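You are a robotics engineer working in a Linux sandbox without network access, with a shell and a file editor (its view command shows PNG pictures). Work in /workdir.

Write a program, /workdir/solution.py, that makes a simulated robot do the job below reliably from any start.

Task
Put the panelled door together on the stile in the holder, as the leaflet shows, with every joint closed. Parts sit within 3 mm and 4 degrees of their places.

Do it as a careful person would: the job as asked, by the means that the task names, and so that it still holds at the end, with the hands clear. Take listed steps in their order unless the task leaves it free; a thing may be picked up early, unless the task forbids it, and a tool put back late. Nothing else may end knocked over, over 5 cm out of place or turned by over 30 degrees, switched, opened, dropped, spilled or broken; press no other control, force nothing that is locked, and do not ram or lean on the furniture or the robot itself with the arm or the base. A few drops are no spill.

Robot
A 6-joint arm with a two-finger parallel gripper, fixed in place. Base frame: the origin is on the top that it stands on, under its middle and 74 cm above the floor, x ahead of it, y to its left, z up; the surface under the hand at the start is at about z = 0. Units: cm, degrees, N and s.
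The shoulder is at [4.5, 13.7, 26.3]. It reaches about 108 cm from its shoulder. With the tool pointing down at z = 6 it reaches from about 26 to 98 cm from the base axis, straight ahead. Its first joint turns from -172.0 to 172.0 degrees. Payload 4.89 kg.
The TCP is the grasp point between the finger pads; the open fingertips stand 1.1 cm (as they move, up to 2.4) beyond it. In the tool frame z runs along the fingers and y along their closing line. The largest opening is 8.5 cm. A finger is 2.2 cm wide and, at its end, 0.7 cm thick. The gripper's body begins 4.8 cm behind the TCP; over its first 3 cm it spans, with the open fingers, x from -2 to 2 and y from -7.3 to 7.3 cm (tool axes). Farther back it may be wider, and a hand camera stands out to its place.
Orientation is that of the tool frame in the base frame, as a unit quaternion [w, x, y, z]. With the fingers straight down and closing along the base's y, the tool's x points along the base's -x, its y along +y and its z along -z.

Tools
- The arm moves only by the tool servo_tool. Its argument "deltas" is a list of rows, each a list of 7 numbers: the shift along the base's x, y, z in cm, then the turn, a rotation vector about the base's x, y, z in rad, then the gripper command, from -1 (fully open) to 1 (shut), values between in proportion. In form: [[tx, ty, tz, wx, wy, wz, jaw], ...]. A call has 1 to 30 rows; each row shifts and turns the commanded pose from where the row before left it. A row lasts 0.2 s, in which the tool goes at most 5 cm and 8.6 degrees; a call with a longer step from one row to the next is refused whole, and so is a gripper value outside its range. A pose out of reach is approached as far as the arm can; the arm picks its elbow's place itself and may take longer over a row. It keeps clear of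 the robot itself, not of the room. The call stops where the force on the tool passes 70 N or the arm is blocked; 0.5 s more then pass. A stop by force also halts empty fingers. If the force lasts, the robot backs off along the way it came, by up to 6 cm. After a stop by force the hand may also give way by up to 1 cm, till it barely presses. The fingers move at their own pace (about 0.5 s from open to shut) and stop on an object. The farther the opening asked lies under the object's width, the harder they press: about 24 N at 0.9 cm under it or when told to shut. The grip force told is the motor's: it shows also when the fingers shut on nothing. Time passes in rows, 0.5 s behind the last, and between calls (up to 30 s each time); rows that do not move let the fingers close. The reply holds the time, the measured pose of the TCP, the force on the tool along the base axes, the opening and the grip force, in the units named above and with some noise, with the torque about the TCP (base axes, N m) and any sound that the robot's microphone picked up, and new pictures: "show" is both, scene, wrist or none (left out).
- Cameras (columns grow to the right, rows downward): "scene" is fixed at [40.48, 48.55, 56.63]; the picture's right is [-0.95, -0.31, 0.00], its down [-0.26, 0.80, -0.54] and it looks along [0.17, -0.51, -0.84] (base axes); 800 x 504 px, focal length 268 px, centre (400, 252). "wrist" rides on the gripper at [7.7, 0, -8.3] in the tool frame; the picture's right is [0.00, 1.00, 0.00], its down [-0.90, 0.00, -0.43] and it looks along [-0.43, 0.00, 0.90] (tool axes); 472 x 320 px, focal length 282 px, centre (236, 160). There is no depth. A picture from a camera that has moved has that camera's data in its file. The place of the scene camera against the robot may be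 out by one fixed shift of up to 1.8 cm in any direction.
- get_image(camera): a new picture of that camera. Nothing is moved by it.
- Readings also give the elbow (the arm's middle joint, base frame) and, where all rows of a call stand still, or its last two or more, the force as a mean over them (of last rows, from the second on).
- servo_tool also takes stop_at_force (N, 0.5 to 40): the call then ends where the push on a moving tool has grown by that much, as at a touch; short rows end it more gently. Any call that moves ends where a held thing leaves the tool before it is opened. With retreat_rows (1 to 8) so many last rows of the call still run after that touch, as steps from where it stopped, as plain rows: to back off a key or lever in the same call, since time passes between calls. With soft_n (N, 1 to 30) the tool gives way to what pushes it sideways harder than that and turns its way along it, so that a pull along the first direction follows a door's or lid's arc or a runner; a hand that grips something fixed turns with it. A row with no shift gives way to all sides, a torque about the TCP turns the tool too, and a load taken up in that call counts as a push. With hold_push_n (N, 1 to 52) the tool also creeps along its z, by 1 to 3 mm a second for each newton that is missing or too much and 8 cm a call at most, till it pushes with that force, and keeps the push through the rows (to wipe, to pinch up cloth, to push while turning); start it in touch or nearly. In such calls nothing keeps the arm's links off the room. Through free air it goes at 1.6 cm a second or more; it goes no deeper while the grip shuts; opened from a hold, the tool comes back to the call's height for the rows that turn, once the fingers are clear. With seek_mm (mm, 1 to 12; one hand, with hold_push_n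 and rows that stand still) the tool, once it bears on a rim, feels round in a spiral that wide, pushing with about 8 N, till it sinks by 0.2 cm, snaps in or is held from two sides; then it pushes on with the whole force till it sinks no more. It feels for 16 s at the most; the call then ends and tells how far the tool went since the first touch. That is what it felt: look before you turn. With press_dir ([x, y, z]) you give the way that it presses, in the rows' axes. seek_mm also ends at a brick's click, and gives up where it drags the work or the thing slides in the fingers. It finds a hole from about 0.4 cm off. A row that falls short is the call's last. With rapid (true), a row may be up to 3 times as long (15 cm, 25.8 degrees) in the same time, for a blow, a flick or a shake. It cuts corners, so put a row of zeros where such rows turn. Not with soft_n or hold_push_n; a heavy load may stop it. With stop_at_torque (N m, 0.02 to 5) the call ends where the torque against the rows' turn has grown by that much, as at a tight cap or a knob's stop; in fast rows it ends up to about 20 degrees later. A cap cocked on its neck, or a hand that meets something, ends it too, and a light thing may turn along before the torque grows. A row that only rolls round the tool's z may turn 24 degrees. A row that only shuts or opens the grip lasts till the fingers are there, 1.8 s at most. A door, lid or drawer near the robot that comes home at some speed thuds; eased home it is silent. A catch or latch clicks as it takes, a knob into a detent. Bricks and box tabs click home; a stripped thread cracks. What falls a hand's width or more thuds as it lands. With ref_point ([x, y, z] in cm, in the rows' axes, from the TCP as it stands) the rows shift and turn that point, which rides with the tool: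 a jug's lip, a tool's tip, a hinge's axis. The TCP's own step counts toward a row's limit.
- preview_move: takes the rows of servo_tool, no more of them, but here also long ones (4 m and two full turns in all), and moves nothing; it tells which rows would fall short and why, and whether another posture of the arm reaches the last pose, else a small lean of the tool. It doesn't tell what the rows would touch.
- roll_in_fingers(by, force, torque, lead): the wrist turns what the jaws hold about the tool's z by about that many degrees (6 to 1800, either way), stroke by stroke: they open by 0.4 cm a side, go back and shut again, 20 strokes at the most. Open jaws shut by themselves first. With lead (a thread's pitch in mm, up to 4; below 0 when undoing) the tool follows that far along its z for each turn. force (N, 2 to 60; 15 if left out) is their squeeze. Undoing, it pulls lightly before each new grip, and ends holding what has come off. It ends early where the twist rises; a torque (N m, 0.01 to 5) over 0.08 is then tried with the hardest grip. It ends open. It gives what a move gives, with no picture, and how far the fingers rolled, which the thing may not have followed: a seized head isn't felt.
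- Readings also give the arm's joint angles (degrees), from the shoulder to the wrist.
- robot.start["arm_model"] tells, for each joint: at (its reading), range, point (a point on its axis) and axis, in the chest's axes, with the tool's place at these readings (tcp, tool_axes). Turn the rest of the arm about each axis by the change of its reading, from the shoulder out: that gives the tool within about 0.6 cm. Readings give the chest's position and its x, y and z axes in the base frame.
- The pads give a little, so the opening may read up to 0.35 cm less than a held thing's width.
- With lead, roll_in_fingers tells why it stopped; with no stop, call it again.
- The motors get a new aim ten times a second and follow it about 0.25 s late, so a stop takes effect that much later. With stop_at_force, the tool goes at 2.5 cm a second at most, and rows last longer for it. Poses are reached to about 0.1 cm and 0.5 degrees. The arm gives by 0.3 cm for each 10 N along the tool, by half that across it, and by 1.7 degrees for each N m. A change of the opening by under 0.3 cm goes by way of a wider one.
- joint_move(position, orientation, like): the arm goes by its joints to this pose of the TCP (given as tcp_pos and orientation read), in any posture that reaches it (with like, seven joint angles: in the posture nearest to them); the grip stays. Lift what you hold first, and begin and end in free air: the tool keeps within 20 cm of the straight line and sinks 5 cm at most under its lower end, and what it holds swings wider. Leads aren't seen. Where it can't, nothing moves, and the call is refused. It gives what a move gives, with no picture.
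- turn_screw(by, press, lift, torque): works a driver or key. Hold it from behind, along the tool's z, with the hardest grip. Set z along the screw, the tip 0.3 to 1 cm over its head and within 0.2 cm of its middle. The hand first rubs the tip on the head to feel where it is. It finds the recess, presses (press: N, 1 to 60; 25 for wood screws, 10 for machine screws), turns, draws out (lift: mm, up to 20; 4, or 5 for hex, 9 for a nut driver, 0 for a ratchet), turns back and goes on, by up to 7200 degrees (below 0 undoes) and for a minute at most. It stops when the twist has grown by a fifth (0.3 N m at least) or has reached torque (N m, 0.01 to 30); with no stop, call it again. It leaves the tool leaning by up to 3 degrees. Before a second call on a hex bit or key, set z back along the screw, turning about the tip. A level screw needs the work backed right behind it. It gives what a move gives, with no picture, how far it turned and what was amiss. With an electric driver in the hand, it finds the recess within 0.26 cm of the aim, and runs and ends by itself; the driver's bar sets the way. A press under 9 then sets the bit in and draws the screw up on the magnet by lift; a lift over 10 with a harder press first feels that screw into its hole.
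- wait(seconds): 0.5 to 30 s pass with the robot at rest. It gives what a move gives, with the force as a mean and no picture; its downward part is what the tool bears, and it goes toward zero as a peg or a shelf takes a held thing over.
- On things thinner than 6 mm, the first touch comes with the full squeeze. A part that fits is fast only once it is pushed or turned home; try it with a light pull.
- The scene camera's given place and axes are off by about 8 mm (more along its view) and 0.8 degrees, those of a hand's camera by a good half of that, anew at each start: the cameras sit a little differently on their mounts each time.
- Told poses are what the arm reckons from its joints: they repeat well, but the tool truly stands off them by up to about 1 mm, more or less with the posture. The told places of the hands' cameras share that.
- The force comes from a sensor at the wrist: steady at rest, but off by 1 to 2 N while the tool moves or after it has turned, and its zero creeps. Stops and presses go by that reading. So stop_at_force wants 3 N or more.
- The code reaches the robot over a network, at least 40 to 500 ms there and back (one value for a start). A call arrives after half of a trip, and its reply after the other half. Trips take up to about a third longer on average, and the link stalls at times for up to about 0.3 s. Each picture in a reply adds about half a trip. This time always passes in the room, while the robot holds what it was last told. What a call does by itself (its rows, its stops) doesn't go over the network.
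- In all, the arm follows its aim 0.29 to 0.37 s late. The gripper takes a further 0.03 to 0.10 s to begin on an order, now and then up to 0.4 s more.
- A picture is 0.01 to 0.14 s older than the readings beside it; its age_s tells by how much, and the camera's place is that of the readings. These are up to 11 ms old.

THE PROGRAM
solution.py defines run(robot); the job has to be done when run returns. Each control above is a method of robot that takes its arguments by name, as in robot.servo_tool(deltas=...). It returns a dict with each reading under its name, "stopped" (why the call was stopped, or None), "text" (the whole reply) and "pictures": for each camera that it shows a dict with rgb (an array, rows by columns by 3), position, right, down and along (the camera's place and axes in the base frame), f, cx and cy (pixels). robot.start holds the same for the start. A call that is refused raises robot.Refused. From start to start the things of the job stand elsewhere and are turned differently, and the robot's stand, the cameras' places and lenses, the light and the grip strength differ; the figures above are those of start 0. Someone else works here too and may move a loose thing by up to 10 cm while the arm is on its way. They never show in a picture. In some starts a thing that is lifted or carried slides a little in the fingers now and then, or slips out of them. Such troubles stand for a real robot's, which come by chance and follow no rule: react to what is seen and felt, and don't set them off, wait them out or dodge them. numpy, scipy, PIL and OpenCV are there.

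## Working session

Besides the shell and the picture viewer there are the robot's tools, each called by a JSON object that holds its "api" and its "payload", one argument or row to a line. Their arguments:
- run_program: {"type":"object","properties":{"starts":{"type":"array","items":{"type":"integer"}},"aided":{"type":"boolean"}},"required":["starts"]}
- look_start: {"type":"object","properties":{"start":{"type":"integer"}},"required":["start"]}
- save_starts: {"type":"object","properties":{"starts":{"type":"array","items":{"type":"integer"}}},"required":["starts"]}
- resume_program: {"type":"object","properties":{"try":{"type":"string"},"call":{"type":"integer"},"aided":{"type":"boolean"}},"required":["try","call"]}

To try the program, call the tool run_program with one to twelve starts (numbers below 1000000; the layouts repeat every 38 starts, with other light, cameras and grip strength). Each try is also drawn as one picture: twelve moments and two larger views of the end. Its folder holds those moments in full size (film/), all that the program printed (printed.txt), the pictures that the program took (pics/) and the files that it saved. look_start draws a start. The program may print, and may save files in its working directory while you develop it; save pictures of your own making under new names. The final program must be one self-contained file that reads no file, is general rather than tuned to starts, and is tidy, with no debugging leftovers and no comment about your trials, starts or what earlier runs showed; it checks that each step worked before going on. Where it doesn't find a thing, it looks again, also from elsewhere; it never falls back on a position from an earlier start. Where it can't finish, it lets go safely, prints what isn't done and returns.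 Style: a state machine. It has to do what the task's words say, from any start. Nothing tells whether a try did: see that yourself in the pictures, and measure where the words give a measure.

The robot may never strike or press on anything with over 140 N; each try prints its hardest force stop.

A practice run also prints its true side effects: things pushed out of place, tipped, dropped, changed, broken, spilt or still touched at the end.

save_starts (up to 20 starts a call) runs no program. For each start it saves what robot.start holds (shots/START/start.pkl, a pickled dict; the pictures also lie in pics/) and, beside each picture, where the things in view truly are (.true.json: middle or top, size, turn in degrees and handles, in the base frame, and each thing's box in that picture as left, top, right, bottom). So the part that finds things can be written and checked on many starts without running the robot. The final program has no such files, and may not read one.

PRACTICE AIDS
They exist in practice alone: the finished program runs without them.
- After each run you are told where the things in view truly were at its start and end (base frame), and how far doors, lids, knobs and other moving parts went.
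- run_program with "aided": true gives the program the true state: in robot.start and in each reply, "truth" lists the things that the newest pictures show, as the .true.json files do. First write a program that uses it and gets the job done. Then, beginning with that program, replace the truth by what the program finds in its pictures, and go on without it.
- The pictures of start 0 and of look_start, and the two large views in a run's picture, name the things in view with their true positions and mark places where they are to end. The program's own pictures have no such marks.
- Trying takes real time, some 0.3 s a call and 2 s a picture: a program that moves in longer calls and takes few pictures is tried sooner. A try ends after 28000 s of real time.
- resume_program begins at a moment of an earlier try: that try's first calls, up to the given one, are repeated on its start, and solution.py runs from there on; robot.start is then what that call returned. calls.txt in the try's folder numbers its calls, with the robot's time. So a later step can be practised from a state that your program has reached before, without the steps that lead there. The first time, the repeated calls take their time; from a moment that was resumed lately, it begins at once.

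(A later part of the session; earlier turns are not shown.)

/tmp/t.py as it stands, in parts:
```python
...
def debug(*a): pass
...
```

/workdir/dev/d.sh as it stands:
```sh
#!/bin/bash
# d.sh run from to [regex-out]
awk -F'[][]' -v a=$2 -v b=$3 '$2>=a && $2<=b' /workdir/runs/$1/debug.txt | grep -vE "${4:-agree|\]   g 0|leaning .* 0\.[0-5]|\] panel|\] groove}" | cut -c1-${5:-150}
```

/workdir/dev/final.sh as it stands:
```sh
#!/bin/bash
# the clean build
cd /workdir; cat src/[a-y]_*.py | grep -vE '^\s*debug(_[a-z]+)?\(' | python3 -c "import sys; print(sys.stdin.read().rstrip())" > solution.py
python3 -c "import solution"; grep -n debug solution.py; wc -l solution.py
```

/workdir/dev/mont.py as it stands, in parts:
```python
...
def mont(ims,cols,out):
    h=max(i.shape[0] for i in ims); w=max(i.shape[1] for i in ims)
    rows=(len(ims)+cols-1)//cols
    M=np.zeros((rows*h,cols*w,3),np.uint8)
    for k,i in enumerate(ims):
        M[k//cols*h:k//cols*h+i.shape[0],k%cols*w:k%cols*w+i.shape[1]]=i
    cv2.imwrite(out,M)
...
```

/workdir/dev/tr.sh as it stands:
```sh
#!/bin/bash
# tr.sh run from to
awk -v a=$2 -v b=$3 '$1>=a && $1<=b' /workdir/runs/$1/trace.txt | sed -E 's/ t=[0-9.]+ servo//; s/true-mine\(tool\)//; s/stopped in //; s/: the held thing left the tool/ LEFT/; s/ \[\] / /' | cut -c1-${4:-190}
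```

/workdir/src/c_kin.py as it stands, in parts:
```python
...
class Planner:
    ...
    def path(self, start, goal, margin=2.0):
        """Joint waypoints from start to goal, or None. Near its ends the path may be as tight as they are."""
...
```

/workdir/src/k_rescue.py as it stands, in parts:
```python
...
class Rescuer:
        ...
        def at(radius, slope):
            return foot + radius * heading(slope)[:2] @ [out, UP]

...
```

{"api": "run_program", "payload": {
  "starts": [502,511,519,521,528,539,564,574,575,577,584,586],
  "aided": true
}}

```text
start 502: the program ran to its end; ended at 1392 s after 648 calls; force stops 0; side effects: none; picture: runs/064_start502/film.png
truly, at the start (base frame, cm): door stile middle [34.9, 15.9, 1.0], turned -121.0 degrees; end rail middle [53.8, 37.7, 1.0], turned -137.0 degrees; end rail middle [70.5, 50.8, 1.0], turned -165.0 degrees; twin-grooved rail middle [64.4, 36.7, 1.0], turned -139.0 degrees; long walnut panel middle [27.2, -14.5, 8.6], turned -135.0 degrees; short walnut panel middle [20.9, -8.1, 8.6], turned -135.0 degrees; door stile middle [52.3, 3.7, 2.0], turned -144.0 degrees
truly, at the end (base frame, cm): door stile middle [34.9, 15.9, 1.0], turned -121.0 degrees; end rail middle [36.4, 1.1, 11.2], turned 45.0 degrees; end rail middle [58.3, 23.0, 11.2], turned -135.0 degrees; twin-grooved rail middle [44.8, 9.5, 11.2], turned 45.0 degrees; long walnut panel middle [51.5, 16.2, 11.2], turned -135.0 degrees; short walnut panel middle [40.6, 5.2, 11.2], turned -135.0 degrees; door stile middle [47.3, 12.0, 3.2], turned -135.0 degrees
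join: the long panel slipped out of the fingers
join: the short panel slipped out of the fingers
The door is together, and every joint was felt closed.

start 511: the program ran to its end; ended at 1546 s after 767 calls; force stops 0; side effects: door panel long was dropped, not set down; door panel short was dropped, not set down; picture: runs/064_start511/film.png
truly, at the start (base frame, cm): door stile middle [15.6, 41.9, 1.0], turned -73.0 degrees; end rail middle [30.4, 72.0, 1.0], turned -96.0 degrees; end rail middle [19.5, 89.1, 1.0], turned -68.0 degrees; twin-grooved rail middle [24.0, 79.1, 1.0], turned -85.0 degrees; long walnut panel middle [34.5, 14.0, 8.6], turned -90.0 degrees; short walnut panel middle [25.5, 14.0, 8.6], turned -90.0 degrees; door stile middle [30.0, 47.0, 3.2], turned -90.0 degrees
truly, at the end (base frame, cm): door stile middle [15.6, 41.9, 1.0], turned -73.0 degrees; end rail middle [30.1, 31.5, 11.2], turned 90.0 degrees; end rail middle [30.1, 62.6, 11.2], turned -89.0 degrees; twin-grooved rail middle [30.1, 43.5, 11.2], turned -90.0 degrees; long walnut panel middle [30.1, 52.9, 11.2], turned -90.0 degrees; short walnut panel middle [30.1, 37.6, 11.2], turned -90.0 degrees; door stile middle [30.1, 47.0, 3.2], turned -90.0 degrees
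join: the long panel slipped out of the fingers
join: the long panel does not find its way in
join: the short panel slipped out of the fingers
The door is together, and every joint was felt closed.

start 519: the program ran to its end; ended at 1428 s after 686 calls; force stops 0; side effects: none; picture: runs/064_start519/film.png
truly, at the start (base frame, cm): door stile middle [38.9, 21.6, 1.0], turned -120.0 degrees; end rail middle [67.2, 28.1, 1.0], turned -134.0 degrees; end rail middle [80.7, 40.3, 1.0], turned -111.0 degrees; twin-grooved rail middle [70.4, 37.5, 1.0], turned -136.0 degrees; long walnut panel middle [27.2, -14.5, 8.6], turned -135.0 degrees; short walnut panel middle [20.9, -8.1, 8.6], turned -135.0 degrees; door stile middle [55.2, 8.3, 2.0], turned -144.0 degrees; leaflet middle [83.8, 12.1, 13.3], turned -138.0 degrees
truly, at the end (base frame, cm): door stile middle [38.9, 21.6, 1.0], turned -120.0 degrees; end rail middle [36.5, 1.1, 11.2], turned 45.0 degrees; end rail middle [58.4, 23.0, 11.2], turned -135.0 degrees; twin-grooved rail middle [45.0, 9.6, 11.2], turned 45.0 degrees; long walnut panel middle [51.7, 16.3, 11.2], turned -135.0 degrees; short walnut panel middle [40.8, 5.4, 11.2], turned 45.0 degrees; door stile middle [47.4, 12.1, 3.2], turned -135.0 degrees
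join: the long panel slipped out of the fingers
join: the short panel slipped out of the fingers
The door is together, and every joint was felt closed.

start 521: the program ran to its end; ended at 1582 s after 688 calls; force stops 0; side effects: door panel short was dropped, not set down; door panel long was dropped, not set down; picture: runs/064_start521/film.png
truly, at the start (base frame, cm): door stile middle [17.3, 47.6, 1.0], turned -73.0 degrees; end rail middle [18.6, 72.3, 1.0], turned -86.0 degrees; end rail middle [24.9, 88.9, 1.0], turned -105.0 degrees; twin-grooved rail middle [25.9, 79.8, 1.0], turned -83.0 degrees; long walnut panel middle [34.5, 14.0, 8.6], turned -90.0 degrees; short walnut panel middle [25.5, 14.0, 8.6], turned -90.0 degrees; door stile middle [30.0, 47.0, 3.2], turned -90.0 degrees
truly, at the end (base frame, cm): door stile middle [17.3, 47.6, 1.0], turned -73.0 degrees; end rail middle [30.0, 31.5, 11.2], turned 90.0 degrees; end rail middle [30.0, 62.6, 11.2], turned -90.0 degrees; twin-grooved rail middle [30.0, 43.5, 11.2], turned 90.0 degrees; long walnut panel middle [30.1, 53.2, 11.2], turned -90.0 degrees; short walnut panel middle [30.1, 37.4, 11.2], turned -90.0 degrees; door stile middle [30.0, 47.0, 3.2], turned -90.0 degrees
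take: the rail slipped out of the fingers
join: the long panel slipped out of the fingers
join: the long panel slipped out of the fingers
join: the short panel slipped out of the fingers
The door is together, and every joint was felt closed.

start 528: the program ran to its end; ended at 1579 s after 702 calls; force stops 0; side effects: none; picture: runs/064_start528/film.png
truly, at the start (base frame, cm): door stile middle [51.0, -20.9, 1.0], turned -175.0 degrees; end rail middle [73.9, -24.3, 1.0], turned -180.0 degrees; end rail middle [87.8, -28.8, 1.0], turned 174.0 degrees; twin-grooved rail middle [80.3, -30.3, 1.0], turned 180.0 degrees; long walnut panel middle [14.0, -34.5, 8.6], turned 180.0 degrees; short walnut panel middle [14.0, -25.5, 8.6], turned 180.0 degrees; door stile middle [35.0, -41.9, 2.0], turned -175.0 degrees
truly, at the end (base frame, cm): door stile middle [51.0, -20.9, 1.0], turned -175.0 degrees; end rail middle [31.5, -30.0, 11.2], turned 0.0 degrees; end rail middle [62.6, -29.9, 11.2], turned -180.0 degrees; twin-grooved rail middle [43.6, -30.0, 11.2], turned -180.0 degrees; long walnut panel middle [53.1, -29.9, 11.2], turned -180.0 degrees; short walnut panel middle [37.5, -30.0, 11.2], turned -180.0 degrees; door stile middle [47.0, -30.0, 3.2], turned -180.0 degrees
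join: the long panel slipped out of the fingers
take: the fingers did not close on the long panel
join: the short panel slipped out of the fingers
The door is together, and every joint was felt closed.

start 539: the program ran to its end; ended at 1284 s after 609 calls; force stops 0; side effects: door panel long was dropped, not set down; door panel short was dropped, not set down; picture: runs/064_start539/film.png
truly, at the start (base frame, cm): door stile middle [17.2, 37.2, 1.0], turned -105.0 degrees; end rail middle [27.1, 66.1, 1.0], turned -90.0 degrees; end rail middle [23.9, 85.2, 1.0], turned -83.0 degrees; twin-grooved rail middle [29.9, 72.8, 1.0], turned -94.0 degrees; long walnut panel middle [34.5, 9.0, 8.6], turned -90.0 degrees; short walnut panel middle [25.5, 9.0, 8.6], turned -90.0 degrees; door stile middle [39.1, 43.1, 2.0], turned 99.0 degrees
truly, at the end (base frame, cm): door stile middle [17.2, 37.2, 1.0], turned -105.0 degrees; end rail middle [30.1, 26.5, 11.2], turned 90.0 degrees; end rail middle [30.1, 57.5, 11.2], turned -89.0 degrees; twin-grooved rail middle [30.1, 38.6, 11.2], turned -90.0 degrees; long walnut panel middle [30.1, 48.1, 11.2], turned -90.0 degrees; short walnut panel middle [30.1, 32.6, 11.2], turned -90.0 degrees; door stile middle [30.1, 42.0, 3.2], turned -90.0 degrees
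join: the long panel slipped out of the fingers
join: the short panel slipped out of the fingers
The door is together, and every joint was felt closed.

start 564: the program ran to its end; ended at 1833 s after 715 calls; force stops 0; side effects: door panel long was dropped, not set down; door panel short was dropped, not set down; picture: runs/064_start564/film.png
truly, at the start (base frame, cm): door stile middle [37.5, -18.6, 1.0], turned 175.0 degrees; end rail middle [72.6, -22.7, 1.0], turned 178.0 degrees; end rail middle [91.5, -21.5, 1.0], turned 155.0 degrees; twin-grooved rail middle [80.9, -29.4, 1.0], turned 169.0 degrees; long walnut panel middle [14.0, -34.5, 8.6], turned -180.0 degrees; short walnut panel middle [14.0, -25.5, 8.6], turned -180.0 degrees; door stile middle [47.0, -30.0, 3.2], turned -180.0 degrees
truly, at the end (base frame, cm): door stile middle [37.5, -18.6, 1.0], turned 175.0 degrees; end rail middle [32.5, -30.0, 11.6], turned 0.0 degrees; end rail middle [62.6, -30.0, 11.2], turned -180.0 degrees; twin-grooved rail middle [43.6, -30.0, 11.2], turned 180.0 degrees; long walnut panel middle [53.1, -30.1, 11.2], turned 180.0 degrees; short walnut panel middle [27.4, -22.0, 2.0], turned 90.0 degrees; door stile middle [47.1, -30.0, 3.2], turned 180.0 degrees
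take: the rail is no longer where it was seen
join: the long panel slipped out of the fingers
join: the short panel slipped out of the fingers
rearrange: the arm cannot get at the short panel
rearrange: the arm does not reach its pose
rearrange: the arm cannot get at the short panel
limit

start 574: the program ran to its end; ended at 1705 s after 790 calls; force stops 0; side effects: door panel long was dropped, not set down; door panel short was dropped, not set down; picture: runs/064_start574/film.png
truly, at the start (base frame, cm): door stile middle [35.7, 19.4, 1.0], turned -153.0 degrees; end rail middle [67.2, 26.8, 1.0], turned -156.0 degrees; end rail middle [76.4, 45.6, 1.0], turned -140.0 degrees; twin-grooved rail middle [71.0, 40.9, 1.0], turned -131.0 degrees; long walnut panel middle [27.2, -14.5, 8.6], turned -135.0 degrees; short walnut panel middle [20.9, -8.1, 8.6], turned -135.0 degrees; door stile middle [47.4, 12.0, 3.2], turned -135.0 degrees
truly, at the end (base frame, cm): door stile middle [35.7, 19.4, 1.0], turned -153.0 degrees; end rail middle [36.3, 1.0, 11.2], turned 45.0 degrees; end rail middle [58.3, 23.0, 11.2], turned -135.0 degrees; twin-grooved rail middle [44.8, 9.5, 11.2], turned 45.0 degrees; long walnut panel middle [51.6, 16.2, 11.2], turned -135.0 degrees; short walnut panel middle [40.5, 5.2, 11.2], turned -135.0 degrees; door stile middle [47.3, 12.0, 3.2], turned -135.0 degrees
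join: the long panel slipped out of the fingers
scoop: the long panel slipped out of the fingers
rearrange: stopped in row 21: the force on the tool changed by as much as was asked; the commanded pose now lies on the row's line, as far along as the tool got
rearrange: the long panel slipped out of the fingers
join: the short panel slipped out of the fingers
The door is together, and every joint was felt closed.

start 575: the program ran to its end; ended at 1812 s after 753 calls; force stops 0; side effects: none; picture: runs/064_start575/film.png
truly, at the start (base frame, cm): door stile middle [37.4, 23.7, 1.0], turned -134.0 degrees; end rail middle [66.0, 29.3, 1.0], turned -147.0 degrees; end rail middle [80.5, 38.8, 1.0], turned -136.0 degrees; twin-grooved rail middle [66.3, 44.4, 1.0], turned -135.0 degrees; long walnut panel middle [27.2, -14.5, 8.6], turned -135.0 degrees; short walnut panel middle [20.9, -8.1, 8.6], turned -135.0 degrees; door stile middle [47.4, 12.0, 3.2], turned -135.0 degrees; leaflet middle [77.9, 5.7, 13.3], turned -139.0 degrees
truly, at the end (base frame, cm): door stile middle [37.4, 23.7, 1.0], turned -134.0 degrees; end rail middle [36.4, 1.0, 11.2], turned 45.0 degrees; end rail middle [58.3, 23.0, 11.2], turned -135.0 degrees; twin-grooved rail middle [44.9, 9.5, 11.2], turned 45.0 degrees; long walnut panel middle [51.7, 16.3, 11.2], turned -135.0 degrees; short walnut panel middle [43.0, -8.4, 0.7], turned -120.0 degrees; door stile middle [47.3, 12.0, 3.2], turned -135.0 degrees; leaflet middle [77.9, 5.7, 13.3], turned -139.0 degrees
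join: the long panel slipped out of the fingers
join: the short panel slipped out of the fingers
join: the short panel does not find its way in
recover: the short panel slipped out of the fingers
limit

start 577: the program ran to its end; ended at 1921 s after 755 calls; force stops 0; side effects: none; picture: runs/064_start577/film.png
truly, at the start (base frame, cm): door stile middle [17.2, 37.2, 1.0], turned -105.0 degrees; end rail middle [27.1, 66.1, 1.0], turned -90.0 degrees; end rail middle [23.9, 85.2, 1.0], turned -83.0 degrees; twin-grooved rail middle [29.9, 72.8, 1.0], turned -94.0 degrees; long walnut panel middle [34.5, 9.0, 8.6], turned -90.0 degrees; short walnut panel middle [25.5, 9.0, 8.6], turned -90.0 degrees; door stile middle [39.1, 43.1, 2.0], turned 99.0 degrees
truly, at the end (base frame, cm): door stile middle [14.2, 44.0, 1.0], turned -121.0 degrees; end rail middle [30.1, 26.5, 11.2], turned 89.0 degrees; end rail middle [30.1, 57.5, 11.2], turned -90.0 degrees; twin-grooved rail middle [30.1, 38.5, 11.2], turned -90.0 degrees; long walnut panel middle [30.1, 48.1, 11.2], turned -90.0 degrees; short walnut panel middle [30.1, 32.5, 11.2], turned -90.0 degrees; door stile middle [30.1, 42.0, 3.2], turned -90.0 degrees
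join: the long panel slipped out of the fingers
join: the short panel slipped out of the fingers
limit

start 584: the program ran to its end; ended at 1592 s after 667 calls; force stops 0; side effects: none; picture: runs/064_start584/film.png
truly, at the start (base frame, cm): door stile middle [38.4, -20.7, 1.0], turned -179.0 degrees; end rail middle [72.6, -26.0, 1.0], turned 174.0 degrees; end rail middle [89.7, -17.9, 1.0], turned -156.0 degrees; twin-grooved rail middle [80.9, -34.5, 1.0], turned -179.0 degrees; long walnut panel middle [14.0, -34.5, 8.6], turned 180.0 degrees; short walnut panel middle [14.0, -25.5, 8.6], turned 180.0 degrees; door stile middle [46.5, -37.3, 2.0], turned -9.0 degrees
truly, at the end (base frame, cm): door stile middle [38.4, -20.7, 1.0], turned -179.0 degrees; end rail middle [31.5, -30.1, 11.2], turned 0.0 degrees; end rail middle [62.6, -30.0, 11.2], turned -180.0 degrees; twin-grooved rail middle [43.5, -30.0, 11.2], turned -179.0 degrees; long walnut panel middle [53.0, -30.0, 11.2], turned 180.0 degrees; short walnut panel middle [37.5, -30.1, 11.2], turned 0.0 degrees; door stile middle [47.1, -30.0, 3.2], turned -180.0 degrees
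take: the stile slipped out of the fingers
join: the long panel slipped out of the fingers
join: the short panel slipped out of the fingers
The door is together, and every joint was felt closed.

start 586: the program ran to its end; ended at 1591 s after 723 calls; force stops 0; side effects: none; picture: runs/064_start586/film.png
truly, at the start (base frame, cm): door stile middle [44.8, -17.2, 1.0], turned -171.0 degrees; end rail middle [69.8, -18.3, 1.0], turned -150.0 degrees; end rail middle [90.5, -26.2, 1.0], turned 149.0 degrees; twin-grooved rail middle [80.2, -31.7, 1.0], turned -180.0 degrees; long walnut panel middle [14.0, -34.5, 8.6], turned -180.0 degrees; short walnut panel middle [14.0, -25.5, 8.6], turned -180.0 degrees; door stile middle [47.0, -30.0, 3.2], turned -180.0 degrees
truly, at the end (base frame, cm): door stile middle [28.5, -52.1, 1.0], turned 149.0 degrees; end rail middle [31.5, -30.1, 11.2], turned 0.0 degrees; end rail middle [62.5, -30.0, 11.2], turned -180.0 degrees; twin-grooved rail middle [43.5, -30.1, 11.2], turned -180.0 degrees; long walnut panel middle [53.1, -30.0, 11.2], turned -180.0 degrees; short walnut panel middle [37.5, -30.1, 11.2], turned -180.0 degrees; door stile middle [47.0, -30.0, 3.2], turned -180.0 degrees
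join: the long panel slipped out of the fingers
join: the short panel slipped out of the fingers
The door is together, and every joint was felt closed.
```

```bash
cd /workdir; cat > dev/p.sh <<'EOF'
#!/bin/bash
for d in /workdir/runs/$1_start*; do echo "--- $(basename $d): $(tail -1 $d/printed.txt)"; grep -E "injected|TROUBLE|== (scoop|rearrange|take|accept)|fallen .* (0\.[3-9][0-9]*|1\.0) \[" $d/debug.txt | awk '/injected|TROUBLE/{f=1} f' | sed -E 's/EVENT injected drop at.*/DROP/; s/.*slipped out.*//; s/^\[[0-9]+\] fallen .* panel . ([0-9.]+) \[(-?[0-9]+)[0-9.]*,(-?[0-9]+)[0-9.]*,([-0-9.]+)\].*/(\1 \2,\3,\4)/; s/== (take|scoop|rearrange|accept).*/\1/' | tr '\n' ' ' | cut -c1-${2:-700}; echo; done
EOF
chmod +x dev/p.sh; dev/p.sh 064
```

```text
--- 064_start502: The door is together, and every joint was felt closed.
[269] DROP  (0.47 49,9,6.12) [297] rearrange [332] take [433] accept [438] take [450] DROP  (1.0 40,-8,0.5) [488] scoop (0.99 43,-7,0.86) [541] scoop [644] accept 

--- 064_start511: The door is together, and every joint was felt closed.
[214] DROP  (0.95 41,30,0.59) [251] scoop [429] TROUBLE the long panel does not find its way in [456] take [551] accept [556] take [566] DROP  (0.95 45,46,0.5) [603] scoop (1.0 41,45,0.73) [654] scoop [763] accept 

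--- 064_start519: The door is together, and every joint was felt closed.
[265] DROP  (0.77 55,2,0.14) [301] scoop (0.86 54,1,0.48) [343] scoop [436] accept [441] take [453] DROP  (0.68 55,4,0.33) [491] scoop (0.95 53,1,0.43) [544] scoop (0.85 53,2,0.85) [586] scoop [682] accept 

--- 064_start521: The door is together, and every joint was felt closed.
 [89] take [135] accept [135] take [183] accept [183] take [226] accept [231] take [241] DROP  (1.0 44,21,0.72) [278] scoop (0.94 40,31,0.76) [330] scoop  (1.0 41,35,0.77) [382] scoop [480] accept [485] take [495] DROP  (0.97 43,47,0.43) [532] scoop (1.0 41,47,0.68) [582] scoop [684] accept 

--- 064_start528: The door is together, and every joint was felt closed.
[259] DROP  (0.47 37,-37,7.57) [295] take [310] TROUBLE the fingers did not close on the long panel (1.0 37,-43,0.82) [345] scoop (1.0 37,-41,0.8) [385] scoop [473] accept [478] take [488] DROP  (1.0 14,-32,3.41) [516] rearrange (1.0 10,-45,0.65) [558] scoop (1.0 30,-41,0.83) [607] scoop [698] accept 

--- 064_start539: The door is together, and every joint was felt closed.
[252] DROP  (1.0 44,17,0.6) [288] scoop (1.0 42,24,0.59) [333] scoop [426] accept [431] take [441] DROP  (0.71 30,11,7.39) [469] rearrange [507] take [605] accept 

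--- 064_start564: limit
[156] TROUBLE the rail is no longer where it was seen [167] take [208] accept [213] take [224] DROP  (0.97 40,-40,0.8) [260] scoop [348] accept [353] take [361] DROP  (0.69 31,-22,2.68) [389] rearrange [389] TROUBLE the arm cannot get at the short panel (0.69 31,-22,2.67) [413] rearrange (0.68 31,-22,2.52) [448] rearrange (0.68 26,-22,2.69) [480] rearrange [481] TROUBLE the arm does not reach its pose (0.67 27,-22,2.83) [508] rearrange [508] TROUBLE the arm cannot get at the short panel (0.67 26,-22,2.84) [532] rearrange (0.65 27,-22,2.32) [568] rearrange (0.65 27,-22,2.28) [603] rearrange (0.66 27,-22,2.25) [637] rearrange (0.66 27,-22,2.27) [671] rearrange (0.66 27,-22,2.14) [705] rearrang

--- 064_start574: The door is together, and every joint was felt closed.
[222] DROP  (0.98 41,-13,0.49) [258] scoop (0.99 45,-5,0.53) [300] scoop  (0.57 39,-1,6.16) [343] rearrange [351] TROUBLE stopped in row 21: the force on the tool changed by as much as was asked; the commanded pose now lies on the row's line, as far along as the tool got (0.61 39,-0,6.13) [379] rearrange  (0.92 52,1,0.34) [426] scoop (0.92 49,-1,0.41) [466] scoop [565] accept [570] take [582] DROP  (0.91 45,-1,2.97) [612] rearrange (1.0 48,-5,0.35) [653] scoop (0.99 47,-4,0.61) [695] scoop [786] accept 

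--- 064_start575: limit
[224] DROP  (0.85 47,-10,0.42) [260] scoop (0.81 44,-7,0.8) [301] scoop [388] accept [393] take [405] DROP  (1.0 48,-16,0.71) [443] scoop (0.91 43,-7,0.5) [485] scoop [626] TROUBLE the short panel does not find its way in  (0.67 23,-6,3.26) [662] rearrange (1.0 39,-9,0.76) [706] scoop (0.99 42,-8,0.62) 

--- 064_start577: limit
[260] DROP  (0.51 38,24,7.14) [296] take [391] accept [396] take [406] DROP  (0.95 16,18,2.0) [441] rearrange (0.81 1,30,1.98) [478] rearrange (0.76 9,26,1.31) [512] rearrange (1.0 17,23,0.64) [553] scoop (1.0 18,25,0.57) [609] scoop (1.0 19,26,0.63) [650] scoop 

--- 064_start584: The door is together, and every joint was felt closed.
 [59] take [121] accept [138] take [182] accept [182] take [225] accept [225] take [273] accept [278] take [289] DROP  (1.0 26,-45,0.59) [325] scoop (1.0 34,-41,0.84) [367] scoop [461] accept [466] take [476] DROP  (1.0 64,-40,0.56) [512] scoop (0.97 74,-29,0.66) [561] scoop [663] accept 

--- 064_start586: The door is together, and every joint was felt closed.
[211] DROP  (1.0 15,-44,0.7) [247] scoop (0.99 46,-41,0.81) [293] scoop [393] accept [398] take [408] DROP  (0.86 35,-11,1.32) [467] rearrange (1.0 36,-6,0.71) [508] scoop (1.0 36,-6,0.46) [571] scoop (1.0 37,-18,0.67) [623] scoop [719] accept 
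```

```bash
cd /workdir && dev/d.sh 064_start511 251 430 'backstop|\]   g 0' 120 | head -22; dev/tr.sh 064_start511 256 266 220; echo;  dev/d.sh 064_start575 485 630 'backstop|\]   g 0' 120 | head -12; dev/tr.sh 064_start575 490 499 220; dev/tr.sh 064_start575 624 632 220
```

```text
[251] panel long panel 0.25 0.43 6
[251] == scoop long panel
[264] gripped 1.4
[266] == join long panel
[270] hover 0 off [0.05,-0.01,16.77] [-0.16,-0.45,0.15] true [0.02,0.05,16.69] 179
[292] felt in 0 off [0.06,-0.04,14.29] [-0.16,-0.45,0.15] true [0.02,0.05,14.19] 179
[310]   g 1 17 1.8 -0.1 [0.45,-0.05,13.07] [-0.09,2.07,-0.41]
[316]   g 1 4 1.8 -0.1 [0.45,0.11,13.03] [-0.09,2.07,-0.41]
[322]   g 1 4 1.3 0.0 [0.44,-0.12,13.05] [-0.09,2.23,-0.41]
[329]   g 1 5 2.0 -0.1 [0.46,0.22,12.94] [-0.09,2.07,-0.41]
[336]   g 1 5 2.6 0.2 [0.41,-0.26,12.93] [-0.09,2.07,-0.41]
[343]   g 1 5 2.4 0.2 [0.47,0.39,12.96] [-0.09,2.07,-0.41]
[350]   g 1 5 2.3 0.4 [0.45,-0.4,12.89] [-0.09,2.39,-0.41]
[357]   g 1 5 2.3 0.1 [0.48,0.53,12.88] [-0.09,2.07,-0.41]
[363]   g 1 4 1.3 -0.0 [0.45,-0.58,12.91] [-0.17,2.47,-0.41]
[370]   g 1 5 2.0 0.2 [0.42,-0.03,12.84] [-0.09,2.07,-0.41]
[376]   g 1 4 2.1 -0.0 [0.42,-0.07,12.93] [-0.17,2.47,0.07]
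[382]   g 1 4 1.4 0.1 [0.44,-0.06,12.86] [-0.09,2.23,-0.74]
[388]   g 1 4 2.4 -0.0 [0.44,0,12.91] [-0.17,2.47,0.72]
[394]   g 1 4 1.4 0.1 [0.44,-0.07,12.84] [-0.17,2.15,-1.06]
[400]   g 1 4 2.6 0.4 [0.45,-0.06,12.93] [-0.17,2.47,1.21]
[406]   g 1 4 1.1 0.1 [0.45,-0.05,12.86] [-0.17,2.15,-1.71]
256 2 p=[49.85,30.81,4.39] F=[-1.0,-1.7,-0.4] M=[0.22,-0.08,-0.1] g=5.51/0.0  
257 30 [3] p=[49.84,30.84,3.44] F=[-0.4,0.3,1.2] M=[-0.06,0.06,0.04] g=5.51/0.0 ['row 21: force'] 
258 1 p=[49.84,30.84,3.44] F=[-0.4,0.3,0.9] M=[-0.05,0.08,0.03] g=5.51/0.0  
259 30 [12] p=[45.49,30.83,3.48] F=[4.9,0.3,-1.4] M=[0.04,-0.14,0.01] g=5.67/3.4  
260 5 [12] p=[44.64,30.84,3.52] F=[2.9,-0.1,-0.3] M=[-0.02,-0.06,0.04] g=5.59/1.5  
261 30 p=[40.9,30.85,8.6] F=[1.1,-0.4,0.0] M=[0.02,0.0,-0.02] g=5.56/1.0  
262 10 p=[39.25,30.81,9.59] F=[0.9,-0.4,0.3] M=[0.02,0.0,-0.02] g=5.56/0.6  
263 4 p=[39.26,30.81,9.59] F=[0.7,0.2,0.1] M=[-0.02,-0.05,0.01] g=1.56/0.8  
264 4 p=[39.27,30.81,9.59] F=[0.4,-0.4,0.6] M=[0.04,-0.03,0.03] g=1.4/20.0  
265 5 p=[39.27,30.79,11.59] F=[0.3,0.1,-2.7] M=[-0.02,-0.12,0.03] g=1.4/20.0  =[-0.06,-0.03,0.17] y-90.0 t150 z[1.7,14.2]
266 4 p=[39.24,30.81,17.07] F=[-0.2,0.3,-1.8] M=[-0.06,-0.09,0.01] g=1.4/19.4  =[0.02,-0.01,0.14] y-90.0 t150 z[7.2,19.7]

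[485] panel short panel 0.22 0.38 6
[485] == scoop short panel
[498] gripped 1.41
[500] == join short panel
[504] hover 0 off [0.05,0.01,16.84] [0.34,0.23,0.23] true [-0.23,-0.1,15.31] 3
[512]   g 1 7 2.0 0.1 [0.01,0,16.09] [0.39,0.34,0.38]
[518]   g 1 4 2.2 -0.0 [-0.25,0.03,16.11] [0.39,0.34,0.33]
[537]   g 1 17 2.3 -0.2 [0.28,-0.04,14.54] [0.36,-0.02,0.23]
[543]   g 1 4 2.2 -0.1 [-0.03,-0.03,14.54] [0.36,-0.02,0.33]
[549]   g 1 4 2.2 -0.1 [0.45,-0.03,14.54] [0.41,0.08,0.23]
[556] felt in 3 off [-0.2,0,14.27] [0.41,0.08,0.33] true [-0.45,-0.03,12.81] 3
[558]   g 1 1 1.0 0.3 [-0.3,-0.06,14.31] [0.34,-0.39,0.33]
490 2 p=[50.05,-13.23,4.36] F=[2.7,-0.2,-0.8] M=[0.08,0.24,0.04] g=5.48/0.0  
491 30 [3] p=[50.08,-13.27,3.37] F=[-0.5,0.6,1.3] M=[-0.02,0.02,-0.02] g=5.48/0.1 ['row 21: force'] 
492 1 p=[50.09,-13.28,3.38] F=[-0.4,0.5,1.2] M=[0.0,0.03,-0.01] g=5.48/0.1  
493 30 [12] p=[46.88,-10.37,3.4] F=[3.2,-2.8,-0.7] M=[-0.04,0.05,0.0] g=5.61/1.7  
494 5 [12] p=[46.21,-9.73,3.4] F=[1.2,-1.0,-0.5] M=[0.0,-0.03,-0.01] g=5.52/0.4  
495 30 p=[43.61,-7.24,8.56] F=[0.0,-0.2,-0.7] M=[-0.01,-0.04,-0.01] g=5.52/0.3  
496 10 p=[42.41,-6.03,9.59] F=[0.0,-0.3,-0.4] M=[0.01,-0.02,-0.01] g=5.52/0.5  
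497 4 p=[42.42,-6.04,9.58] F=[0.0,0.1,-0.4] M=[-0.04,-0.03,0.04] g=1.52/0.3  
498 4 p=[42.42,-6.04,9.58] F=[-0.2,0.1,-0.1] M=[-0.02,-0.04,0.02] g=1.41/24.7  
499 5 p=[42.41,-6.06,11.64] F=[-0.6,0.6,-2.1] M=[-0.04,-0.08,0.01] g=1.41/24.9  =[0.15,0.02,0.05] y-135.0 t30 z[1.8,14.2]
624 5 p=[40.48,5.1,29.47] F=[0.8,1.2,0.1] M=[-0.15,0.06,0.0] g=1.41/24.7  =[0.22,-0.02,1.52] y-139.0 t3 z[16.9,30.8]
625 4 p=[40.44,5.02,29.47] F=[0.5,0.8,2.6] M=[-0.12,0.08,0.01] g=1.41/24.8  =[0.25,-0.06,1.42] y-139.0 t2 z[16.9,30.8]
626 2 p=[40.46,5.06,29.46] F=[1.1,1.6,0.8] M=[-0.16,0.03,0.01] g=1.41/24.9  =[0.24,-0.08,1.51] y-139.0 t3 z[16.9,30.8]
627 8 [2] p=[40.47,5.06,29.46] F=[0.4,0.5,-0.1] M=[0.04,-0.05,0.01] g=1.41/24.9  =[0.25,-0.07,1.51] y-139.0 t3 z[16.9,30.8]
628 12 p=[40.45,5.08,35.18] F=[-0.2,0.2,-1.2] M=[-0.03,-0.02,-0.01] g=1.41/24.6  =[0.31,-0.04,1.53] y-139.0 t3 z[22.6,36.5]
629 30 p=[46.19,12.86,41.8] F=[-4.5,-1.2,-3.0] M=[0.26,-0.16,-0.29] g=1.41/24.8  =[0.2,-0.1,2.16] y147.0 t90 z[36.8,46.2]
630 30 p=[30.18,-12.13,20.54] F=[-3.0,-0.2,-1.5] M=[0.0,-0.38,0.17] g=0.88/25.0  =[-3.92,0.38,2.09] y-94.0 t49 z[6.8,22.4]
631 8 p=[26.51,-10.91,19.95] F=[-2.8,-0.3,-1.3] M=[0.04,-0.33,0.13] g=0.88/24.8 ["out of reach,approached as far as the arm can: row 3 (row 3: the arm would meet the robot's body; short by 1.2 cm and 3.0 degrees)"] =[-3.
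632 7 p=[26.51,-10.9,19.93] F=[-2.8,0.2,-1.2] M=[-0.03,-0.33,0.11] g=0.88/24.5 ["out of reach,approached as far as the arm can: row 1 (row 1: the arm would meet the robot's body; short by 0.5 cm and 1.0 degrees)"] =[-3.9
```

```bash
cd /workdir && cp -r src src_bak_064 && dev/final.sh
```

```text
2238 solution.py
```

{"api": "run_program", "payload": {
  "starts": [102,103,104,105,106,107,108,109,110,111,112,113]
}}

```text
start 102: the program ran to its end; ended at 1180 s after 563 calls; force stops 0; side effects: none; picture: runs/065_start102/film.png
truly, at the start (base frame, cm): door stile middle [34.9, 15.6, 1.0], turned -124.0 degrees; end rail middle [63.6, 33.3, 1.0], turned -128.0 degrees; end rail middle [69.4, 46.2, 1.0], turned -132.0 degrees; twin-grooved rail middle [69.3, 37.0, 1.0], turned -136.0 degrees; long walnut panel middle [27.2, -14.5, 8.6], turned -135.0 degrees; short walnut panel middle [20.9, -8.1, 8.6], turned -135.0 degrees; door stile middle [47.4, 12.0, 3.2], turned -135.0 degrees
truly, at the end (base frame, cm): door stile middle [47.5, 12.0, 19.2], turned -135.0 degrees; end rail middle [36.5, 1.1, 11.2], turned 45.0 degrees; end rail middle [58.4, 23.0, 11.2], turned -135.0 degrees; twin-grooved rail middle [45.0, 9.6, 11.2], turned 45.0 degrees; long walnut panel middle [51.8, 16.4, 11.2], turned -135.0 degrees; short walnut panel middle [40.8, 5.4, 11.2], turned 45.0 degrees; door stile middle [47.4, 12.0, 3.2], turned -135.0 degrees; leaflet middle [84.3, 19.4, 13.3], turned -133.0 degrees
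take: the rail is no longer where it was seen
The door is together, and every joint was felt closed.

start 103: the program ran to its end; ended at 1114 s after 553 calls; force stops 0; side effects: none; picture: runs/065_start103/film.png
truly, at the start (base frame, cm): door stile middle [17.3, 47.6, 1.0], turned -73.0 degrees; end rail middle [18.6, 72.3, 1.0], turned -86.0 degrees; end rail middle [24.9, 88.9, 1.0], turned -105.0 degrees; twin-grooved rail middle [25.9, 79.8, 1.0], turned -83.0 degrees; long walnut panel middle [34.5, 14.0, 8.6], turned -90.0 degrees; short walnut panel middle [25.5, 14.0, 8.6], turned -90.0 degrees; door stile middle [30.0, 47.0, 3.2], turned -90.0 degrees
truly, at the end (base frame, cm): door stile middle [30.1, 47.1, 19.2], turned -90.0 degrees; end rail middle [30.1, 31.6, 11.2], turned 90.0 degrees; end rail middle [30.1, 62.6, 11.2], turned -90.0 degrees; twin-grooved rail middle [30.1, 43.6, 11.2], turned -90.0 degrees; long walnut panel middle [30.1, 53.2, 11.2], turned -90.0 degrees; short walnut panel middle [30.1, 37.7, 11.2], turned -90.0 degrees; door stile middle [30.1, 47.1, 3.2], turned -90.0 degrees; leaflet middle [53.1, 82.9, 13.3], turned -84.0 degrees
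The door is together, and every joint was felt closed.

start 104: the program ran to its end; ended at 1314 s after 605 calls; force stops 0; side effects: none; picture: runs/065_start104/film.png
truly, at the start (base frame, cm): door stile middle [13.4, 40.4, 1.0], turned -99.0 degrees; end rail middle [28.4, 72.5, 1.0], turned -101.0 degrees; end rail middle [18.6, 89.1, 1.0], turned -77.0 degrees; twin-grooved rail middle [21.9, 80.0, 1.0], turned -91.0 degrees; long walnut panel middle [29.5, 14.0, 8.6], turned -90.0 degrees; short walnut panel middle [20.5, 14.0, 8.6], turned -90.0 degrees; door stile middle [32.9, 48.4, 2.0], turned 95.0 degrees
truly, at the end (base frame, cm): door stile middle [25.1, 47.1, 19.2], turned -90.0 degrees; end rail middle [25.1, 31.6, 11.2], turned 90.0 degrees; end rail middle [25.1, 62.6, 11.2], turned -90.0 degrees; twin-grooved rail middle [25.1, 43.6, 11.2], turned -90.0 degrees; long walnut panel middle [25.1, 53.2, 11.2], turned -90.0 degrees; short walnut panel middle [25.1, 37.7, 11.2], turned -90.0 degrees; door stile middle [25.0, 47.1, 3.2], turned -90.0 degrees
The door is together, and every joint was felt closed.

start 105: the program ran to its end; ended at 1337 s after 653 calls; force stops 0; side effects: none; picture: runs/065_start105/film.png
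truly, at the start (base frame, cm): door stile middle [19.0, 45.1, 1.0], turned -95.0 degrees; end rail middle [24.8, 67.7, 1.0], turned -91.0 degrees; end rail middle [23.4, 83.0, 1.0], turned -99.0 degrees; twin-grooved rail middle [24.4, 73.9, 1.0], turned -85.0 degrees; long walnut panel middle [34.5, 9.0, 8.6], turned -90.0 degrees; short walnut panel middle [25.5, 9.0, 8.6], turned -90.0 degrees; door stile middle [39.9, 42.5, 2.0], turned 81.0 degrees
truly, at the end (base frame, cm): door stile middle [30.0, 42.0, 19.2], turned -90.0 degrees; end rail middle [30.0, 26.6, 11.2], turned 90.0 degrees; end rail middle [30.0, 57.6, 11.2], turned -90.0 degrees; twin-grooved rail middle [30.0, 38.6, 11.2], turned 90.0 degrees; long walnut panel middle [30.0, 48.1, 11.2], turned -90.0 degrees; short walnut panel middle [30.0, 32.6, 11.2], turned -90.0 degrees; door stile middle [30.0, 42.1, 3.2], turned -90.0 degrees; leaflet middle [57.5, 64.4, 13.3], turned -91.0 degrees
join: the rail does not find the groove
The door is together, and every joint was felt closed.

start 106: the program ran to its end; ended at 1863 s after 933 calls; force stops 0; side effects: none; picture: runs/065_start106/film.png
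truly, at the start (base frame, cm): door stile middle [47.9, -14.6, 1.0], turned 175.0 degrees; end rail middle [71.2, -32.9, 1.0], turned 179.0 degrees; end rail middle [89.7, -18.2, 1.0], turned 171.0 degrees; twin-grooved rail middle [79.0, -31.1, 1.0], turned -173.0 degrees; long walnut panel middle [14.0, -34.5, 8.6], turned 180.0 degrees; short walnut panel middle [14.0, -25.5, 8.6], turned 180.0 degrees; door stile middle [34.3, -42.2, 2.0], turned -2.0 degrees
truly, at the end (base frame, cm): door stile middle [47.1, -30.1, 19.2], turned -180.0 degrees; end rail middle [62.6, -30.1, 11.2], turned -180.0 degrees; end rail middle [31.6, -30.1, 11.2], turned 0.0 degrees; twin-grooved rail middle [43.6, -30.1, 11.2], turned -180.0 degrees; long walnut panel middle [53.2, -30.1, 11.2], turned 180.0 degrees; short walnut panel middle [37.7, -30.0, 11.2], turned -180.0 degrees; door stile middle [47.1, -30.0, 3.2], turned 180.0 degrees; leaflet middle [77.9, -56.5, 13.3], turned 179.0 degrees
take: the rail slipped out of the fingers
take: the rail slipped out of the fingers
take: the rail slipped out of the fingers
take: the rail slipped out of the fingers
join: the stile slipped out of the fingers
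join: the first tenon is not in the stile's groove
join: the stile slipped out of the fingers
join: the stile slipped out of the fingers
The door is together, and every joint was felt closed.

start 107: the program ran to its end; ended at 1267 s after 711 calls; force stops 0; side effects: none; picture: runs/065_start107/film.png
truly, at the start (base frame, cm): door stile middle [16.0, 50.5, 1.0], turned -80.0 degrees; end rail middle [27.2, 73.3, 1.0], turned -90.0 degrees; end rail middle [24.8, 89.0, 1.0], turned -82.0 degrees; twin-grooved rail middle [28.7, 79.5, 1.0], turned -90.0 degrees; long walnut panel middle [34.5, 14.0, 8.6], turned -90.0 degrees; short walnut panel middle [25.5, 14.0, 8.6], turned -90.0 degrees; door stile middle [30.0, 47.0, 3.2], turned -90.0 degrees
truly, at the end (base frame, cm): door stile middle [30.1, 47.0, 19.2], turned -90.0 degrees; end rail middle [30.1, 31.6, 11.2], turned 90.0 degrees; end rail middle [30.1, 62.6, 11.2], turned -90.0 degrees; twin-grooved rail middle [30.1, 43.6, 11.2], turned -90.0 degrees; long walnut panel middle [30.1, 53.1, 11.2], turned -90.0 degrees; short walnut panel middle [30.1, 37.6, 11.2], turned -90.0 degrees; door stile middle [30.1, 47.0, 3.2], turned -90.0 degrees; leaflet middle [54.7, 77.2, 13.3], turned -84.0 degrees
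join: the stile does not find its way in
The door is together, and every joint was felt closed.

start 108: the program ran to its end; ended at 1461 s after 767 calls; force stops 0; side effects: none; picture: runs/065_start108/film.png
truly, at the start (base frame, cm): door stile middle [37.5, -18.6, 1.0], turned 175.0 degrees; end rail middle [72.6, -22.7, 1.0], turned 178.0 degrees; end rail middle [91.5, -21.5, 1.0], turned 155.0 degrees; twin-grooved rail middle [80.9, -29.4, 1.0], turned 169.0 degrees; long walnut panel middle [14.0, -34.5, 8.6], turned -180.0 degrees; short walnut panel middle [14.0, -25.5, 8.6], turned -180.0 degrees; door stile middle [47.0, -30.0, 3.2], turned -180.0 degrees
truly, at the end (base frame, cm): door stile middle [47.1, -30.0, 19.2], turned 180.0 degrees; end rail middle [31.6, -30.0, 11.2], turned 0.0 degrees; end rail middle [62.6, -30.1, 11.2], turned 180.0 degrees; twin-grooved rail middle [43.6, -30.0, 11.2], turned 0.0 degrees; long walnut panel middle [53.2, -30.0, 11.2], turned -180.0 degrees; short walnut panel middle [37.7, -30.0, 11.2], turned 180.0 degrees; door stile middle [47.1, -30.0, 3.2], turned 180.0 degrees; leaflet middle [82.6, -52.8, 13.3], turned -170.0 degrees
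join: the rail does not find the groove
join: the stile slipped out of the fingers
join: the first tenon is not in the stile's groove
recover: the stile slipped out of the fingers
The door is together, and every joint was felt closed.

start 109: the program ran to its end; ended at 1987 s after 636 calls; force stops 0; side effects: none; picture: runs/065_start109/film.png
truly, at the start (base frame, cm): door stile middle [33.4, 9.6, 1.0], turned -137.0 degrees; end rail middle [67.4, 22.5, 1.0], turned -138.0 degrees; end rail middle [77.7, 37.1, 1.0], turned -115.0 degrees; twin-grooved rail middle [70.9, 30.9, 1.0], turned -142.0 degrees; long walnut panel middle [27.2, -21.6, 8.6], turned -135.0 degrees; short walnut panel middle [20.9, -15.2, 8.6], turned -135.0 degrees; door stile middle [47.4, 5.0, 3.2], turned -135.0 degrees; leaflet middle [79.5, 3.8, 13.3], turned -140.0 degrees
truly, at the end (base frame, cm): door stile middle [33.4, 9.6, 1.0], turned -137.0 degrees; end rail middle [36.4, -6.0, 11.2], turned 45.0 degrees; end rail middle [58.0, -28.5, 2.0], turned -35.0 degrees; twin-grooved rail middle [44.9, 2.5, 11.2], turned 45.0 degrees; long walnut panel middle [27.2, -21.6, 8.6], turned -135.0 degrees; short walnut panel middle [20.9, -15.2, 8.6], turned -135.0 degrees; door stile middle [47.4, 4.9, 3.2], turned -135.0 degrees; leaflet middle [79.5, 3.8, 13.3], turned -140.0 degrees
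join: the rail slipped out of the fingers
choose: the rail is no longer where it was seen
choose: the rail is no longer where it was seen
Not done: end rail by the long panel, long panel, short panel, closing stile.

start 110: the program ran to its end; ended at 1268 s after 652 calls; force stops 0; side effects: none; picture: runs/065_start110/film.png
truly, at the start (base frame, cm): door stile middle [51.0, -20.9, 1.0], turned -175.0 degrees; end rail middle [73.9, -24.3, 1.0], turned -180.0 degrees; end rail middle [87.8, -28.8, 1.0], turned 174.0 degrees; twin-grooved rail middle [80.3, -30.3, 1.0], turned 180.0 degrees; long walnut panel middle [14.0, -34.5, 8.6], turned 180.0 degrees; short walnut panel middle [14.0, -25.5, 8.6], turned 180.0 degrees; door stile middle [35.0, -41.9, 2.0], turned -175.0 degrees; leaflet middle [77.5, -53.0, 13.3], turned -172.0 degrees
truly, at the end (base frame, cm): door stile middle [47.0, -30.0, 19.2], turned -180.0 degrees; end rail middle [31.6, -30.0, 11.2], turned 0.0 degrees; end rail middle [62.6, -30.0, 11.2], turned -180.0 degrees; twin-grooved rail middle [43.6, -30.0, 11.2], turned -180.0 degrees; long walnut panel middle [53.1, -30.0, 11.2], turned 180.0 degrees; short walnut panel middle [37.6, -30.0, 11.2], turned 180.0 degrees; door stile middle [47.0, -30.0, 3.2], turned 180.0 degrees; leaflet middle [77.5, -53.0, 13.3], turned -172.0 degrees
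take: the rail slipped out of the fingers
The door is together, and every joint was felt closed.

start 111: the program ran to its end; ended at 1871 s after 778 calls; force stops 0; side effects: none; picture: runs/065_start111/film.png
truly, at the start (base frame, cm): door stile middle [20.8, 34.0, 1.0], turned -94.0 degrees; end rail middle [27.6, 58.4, 1.0], turned -90.0 degrees; end rail middle [26.5, 75.4, 1.0], turned -89.0 degrees; twin-grooved rail middle [23.5, 68.0, 1.0], turned -87.0 degrees; long walnut panel middle [34.5, -1.0, 8.6], turned -90.0 degrees; short walnut panel middle [25.5, -1.0, 8.6], turned -90.0 degrees; door stile middle [30.0, 32.0, 3.2], turned -90.0 degrees; leaflet middle [53.0, 68.1, 13.3], turned -87.0 degrees
truly, at the end (base frame, cm): door stile middle [30.1, 32.1, 19.2], turned -90.0 degrees; end rail middle [30.1, 47.6, 11.2], turned -90.0 degrees; end rail middle [30.1, 16.6, 11.2], turned 90.0 degrees; twin-grooved rail middle [30.1, 28.6, 11.2], turned 90.0 degrees; long walnut panel middle [30.1, 38.1, 11.2], turned -90.0 degrees; short walnut panel middle [30.0, 22.6, 11.2], turned 90.0 degrees; door stile middle [30.1, 32.1, 3.2], turned -90.0 degrees; leaflet middle [53.0, 68.1, 13.3], turned -87.0 degrees
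join: the rail slipped out of the fingers
join: the rail slipped out of the fingers
join: the first tenon is not in the stile's groove
The door is together, and every joint was felt closed.

start 112: the program ran to its end; ended at 3298 s after 1080 calls; force stops 0; side effects: none; picture: runs/065_start112/film.png
truly, at the start (base frame, cm): door stile middle [37.1, -8.1, 1.0], turned -35.0 degrees; end rail middle [21.0, 25.9, 1.0], turned -36.0 degrees; end rail middle [8.5, 38.7, 1.0], turned -23.0 degrees; twin-grooved rail middle [12.6, 28.7, 1.0], turned -52.0 degrees; long walnut panel middle [64.0, -15.2, 8.6], turned -45.0 degrees; short walnut panel middle [57.6, -21.5, 8.6], turned -45.0 degrees; door stile middle [37.5, 5.0, 3.2], turned -45.0 degrees; leaflet middle [38.4, 40.2, 13.3], turned -43.0 degrees
truly, at the end (base frame, cm): door stile middle [23.5, -20.8, 1.0], turned -52.0 degrees; end rail middle [26.5, 15.9, 11.2], turned -45.0 degrees; end rail middle [48.4, -6.0, 11.2], turned 134.0 degrees; twin-grooved rail middle [39.9, 2.5, 11.2], turned 135.0 degrees; long walnut panel middle [33.2, 9.2, 11.2], turned -45.0 degrees; short walnut panel middle [44.2, -1.7, 11.2], turned -45.0 degrees; door stile middle [37.4, 5.0, 3.2], turned -45.0 degrees
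join: the stile slipped out of the fingers
feel_for_part: the closing stile was not found
feel_for_part: the closing stile was not found
feel_for_part: the closing stile was not found
feel_for_part: the closing stile was not found
feel_for_part: the closing stile was not found
feel_for_part: the closing stile was not found
feel_for_part: the closing stile was not found
feel_for_part: the closing stile was not found
feel_for_part: the closing stile was not found
feel_for_part: the closing stile was not found
feel_for_part: the closing stile was not found
feel_for_part: the closing stile was not found
feel_for_part: the closing stile was not found
feel_for_part: the closing stile was not found
feel_for_part: the closing stile was not found
feel_for_part: the closing stile was not found
feel_for_part: the closing stile was not found
feel_for_part: the closing stile was not found
feel_for_part: the closing stile was not found
Not done: closing stile.

start 113: the program ran to its end; ended at 2096 s after 959 calls; force stops 0; side effects: none; picture: runs/065_start113/film.png
truly, at the start (base frame, cm): door stile middle [11.1, 43.3, 1.0], turned -103.0 degrees; end rail middle [24.2, 72.4, 1.0], turned -102.0 degrees; end rail middle [14.5, 87.7, 1.0], turned -81.0 degrees; twin-grooved rail middle [24.0, 80.5, 1.0], turned -89.0 degrees; long walnut panel middle [29.5, 14.0, 8.6], turned -90.0 degrees; short walnut panel middle [20.5, 14.0, 8.6], turned -90.0 degrees; door stile middle [25.0, 47.0, 3.2], turned -90.0 degrees
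truly, at the end (base frame, cm): door stile middle [25.1, 47.0, 19.2], turned -90.0 degrees; end rail middle [25.1, 62.5, 11.2], turned -90.0 degrees; end rail middle [25.0, 31.5, 11.2], turned 90.0 degrees; twin-grooved rail middle [25.0, 43.5, 11.2], turned -90.0 degrees; long walnut panel middle [25.1, 53.1, 11.2], turned -90.0 degrees; short walnut panel middle [25.0, 37.6, 11.2], turned 90.0 degrees; door stile middle [25.1, 47.0, 3.2], turned -90.0 degrees; leaflet middle [48.2, 74.3, 13.3], turned -81.0 degrees
join: the rail slipped out of the fingers
join: the short panel does not find its way in
take: the fingers did not close on the short panel
take: the fingers did not close on the short panel
The door is together, and every joint was felt closed.
```

```bash
cd /workdir && ls runs/065_start112/pics | tail -30 | tr '\n' ' '; cat runs/065_start112/pics/$(ls runs/065_start112/pics | grep json | tail -1); ls runs/065_start109/pics | wc -l; cat dev/mont.py; tail -5 runs/065_start109/calls.txt; python3 - <<'EOF'
import sys,glob,cv2
sys.path.insert(0,'dev')
from mont import mont
fs=sorted(glob.glob('runs/065_start112/pics/*wrist.png'))[-12:]
mont([cv2.resize(cv2.imread(f),None,fx=.75,fy=.75) for f in fs],4,'view/a.png')
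EOF
```

```text
957_wrist.json 957_wrist.png 959_wrist.json 959_wrist.png 961_wrist.json 961_wrist.png 963_wrist.json 963_wrist.png 965_wrist.json 965_wrist.png 967_wrist.json 967_wrist.png 969_wrist.json 969_wrist.png 971_wrist.json 971_wrist.png 985_wrist.json 985_wrist.png 987_wrist.json 987_wrist.png 989_wrist.json 989_wrist.png 991_wrist.json 991_wrist.png 993_wrist.json 993_wrist.png 996_wrist.json 996_wrist.png 999_wrist.json 999_wrist.png {"position": [3.79, -6.38, 54.96], "right": [0.9892, -0.1358, -0.054], "down": [-0.138, -0.9897, -0.0382], "along": [-0.0483, 0.0453, -0.9978], "f": 282.2, "cx": 236.0, "cy": 160.0, "age_s": 0.115}346
import sys,cv2,numpy as np
def mont(ims,cols,out):
    h=max(i.shape[0] for i in ims); w=max(i.shape[1] for i in ims)
    rows=(len(ims)+cols-1)//cols
    M=np.zeros((rows*h,cols*w,3),np.uint8)
    for k,i in enumerate(ims):
        M[k//cols*h:k//cols*h+i.shape[0],k%cols*w:k%cols*w+i.shape[1]]=i
    cv2.imwrite(out,M)
if __name__=='__main__':
    out=sys.argv[1]; cols=int(sys.argv[2]); sc=float(sys.argv[3])
    ims=[]
    for f in sys.argv[4:]:
        i=cv2.resize(cv2.imread(f),None,fx=sc,fy=sc,interpolation=cv2.INTER_CUBIC if sc>1 else cv2.INTER_AREA)
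        cv2.putText(i,f[-32:],(3,12),0,0.4,(0,255,255),1); ims.append(i)
    mont(ims,cols,out)
632 1980.6 s servo_tool
633 1980.7 s get_image
634 1984.8 s servo_tool
635 1984.8 s get_image
636 1987.2 s servo_tool
```

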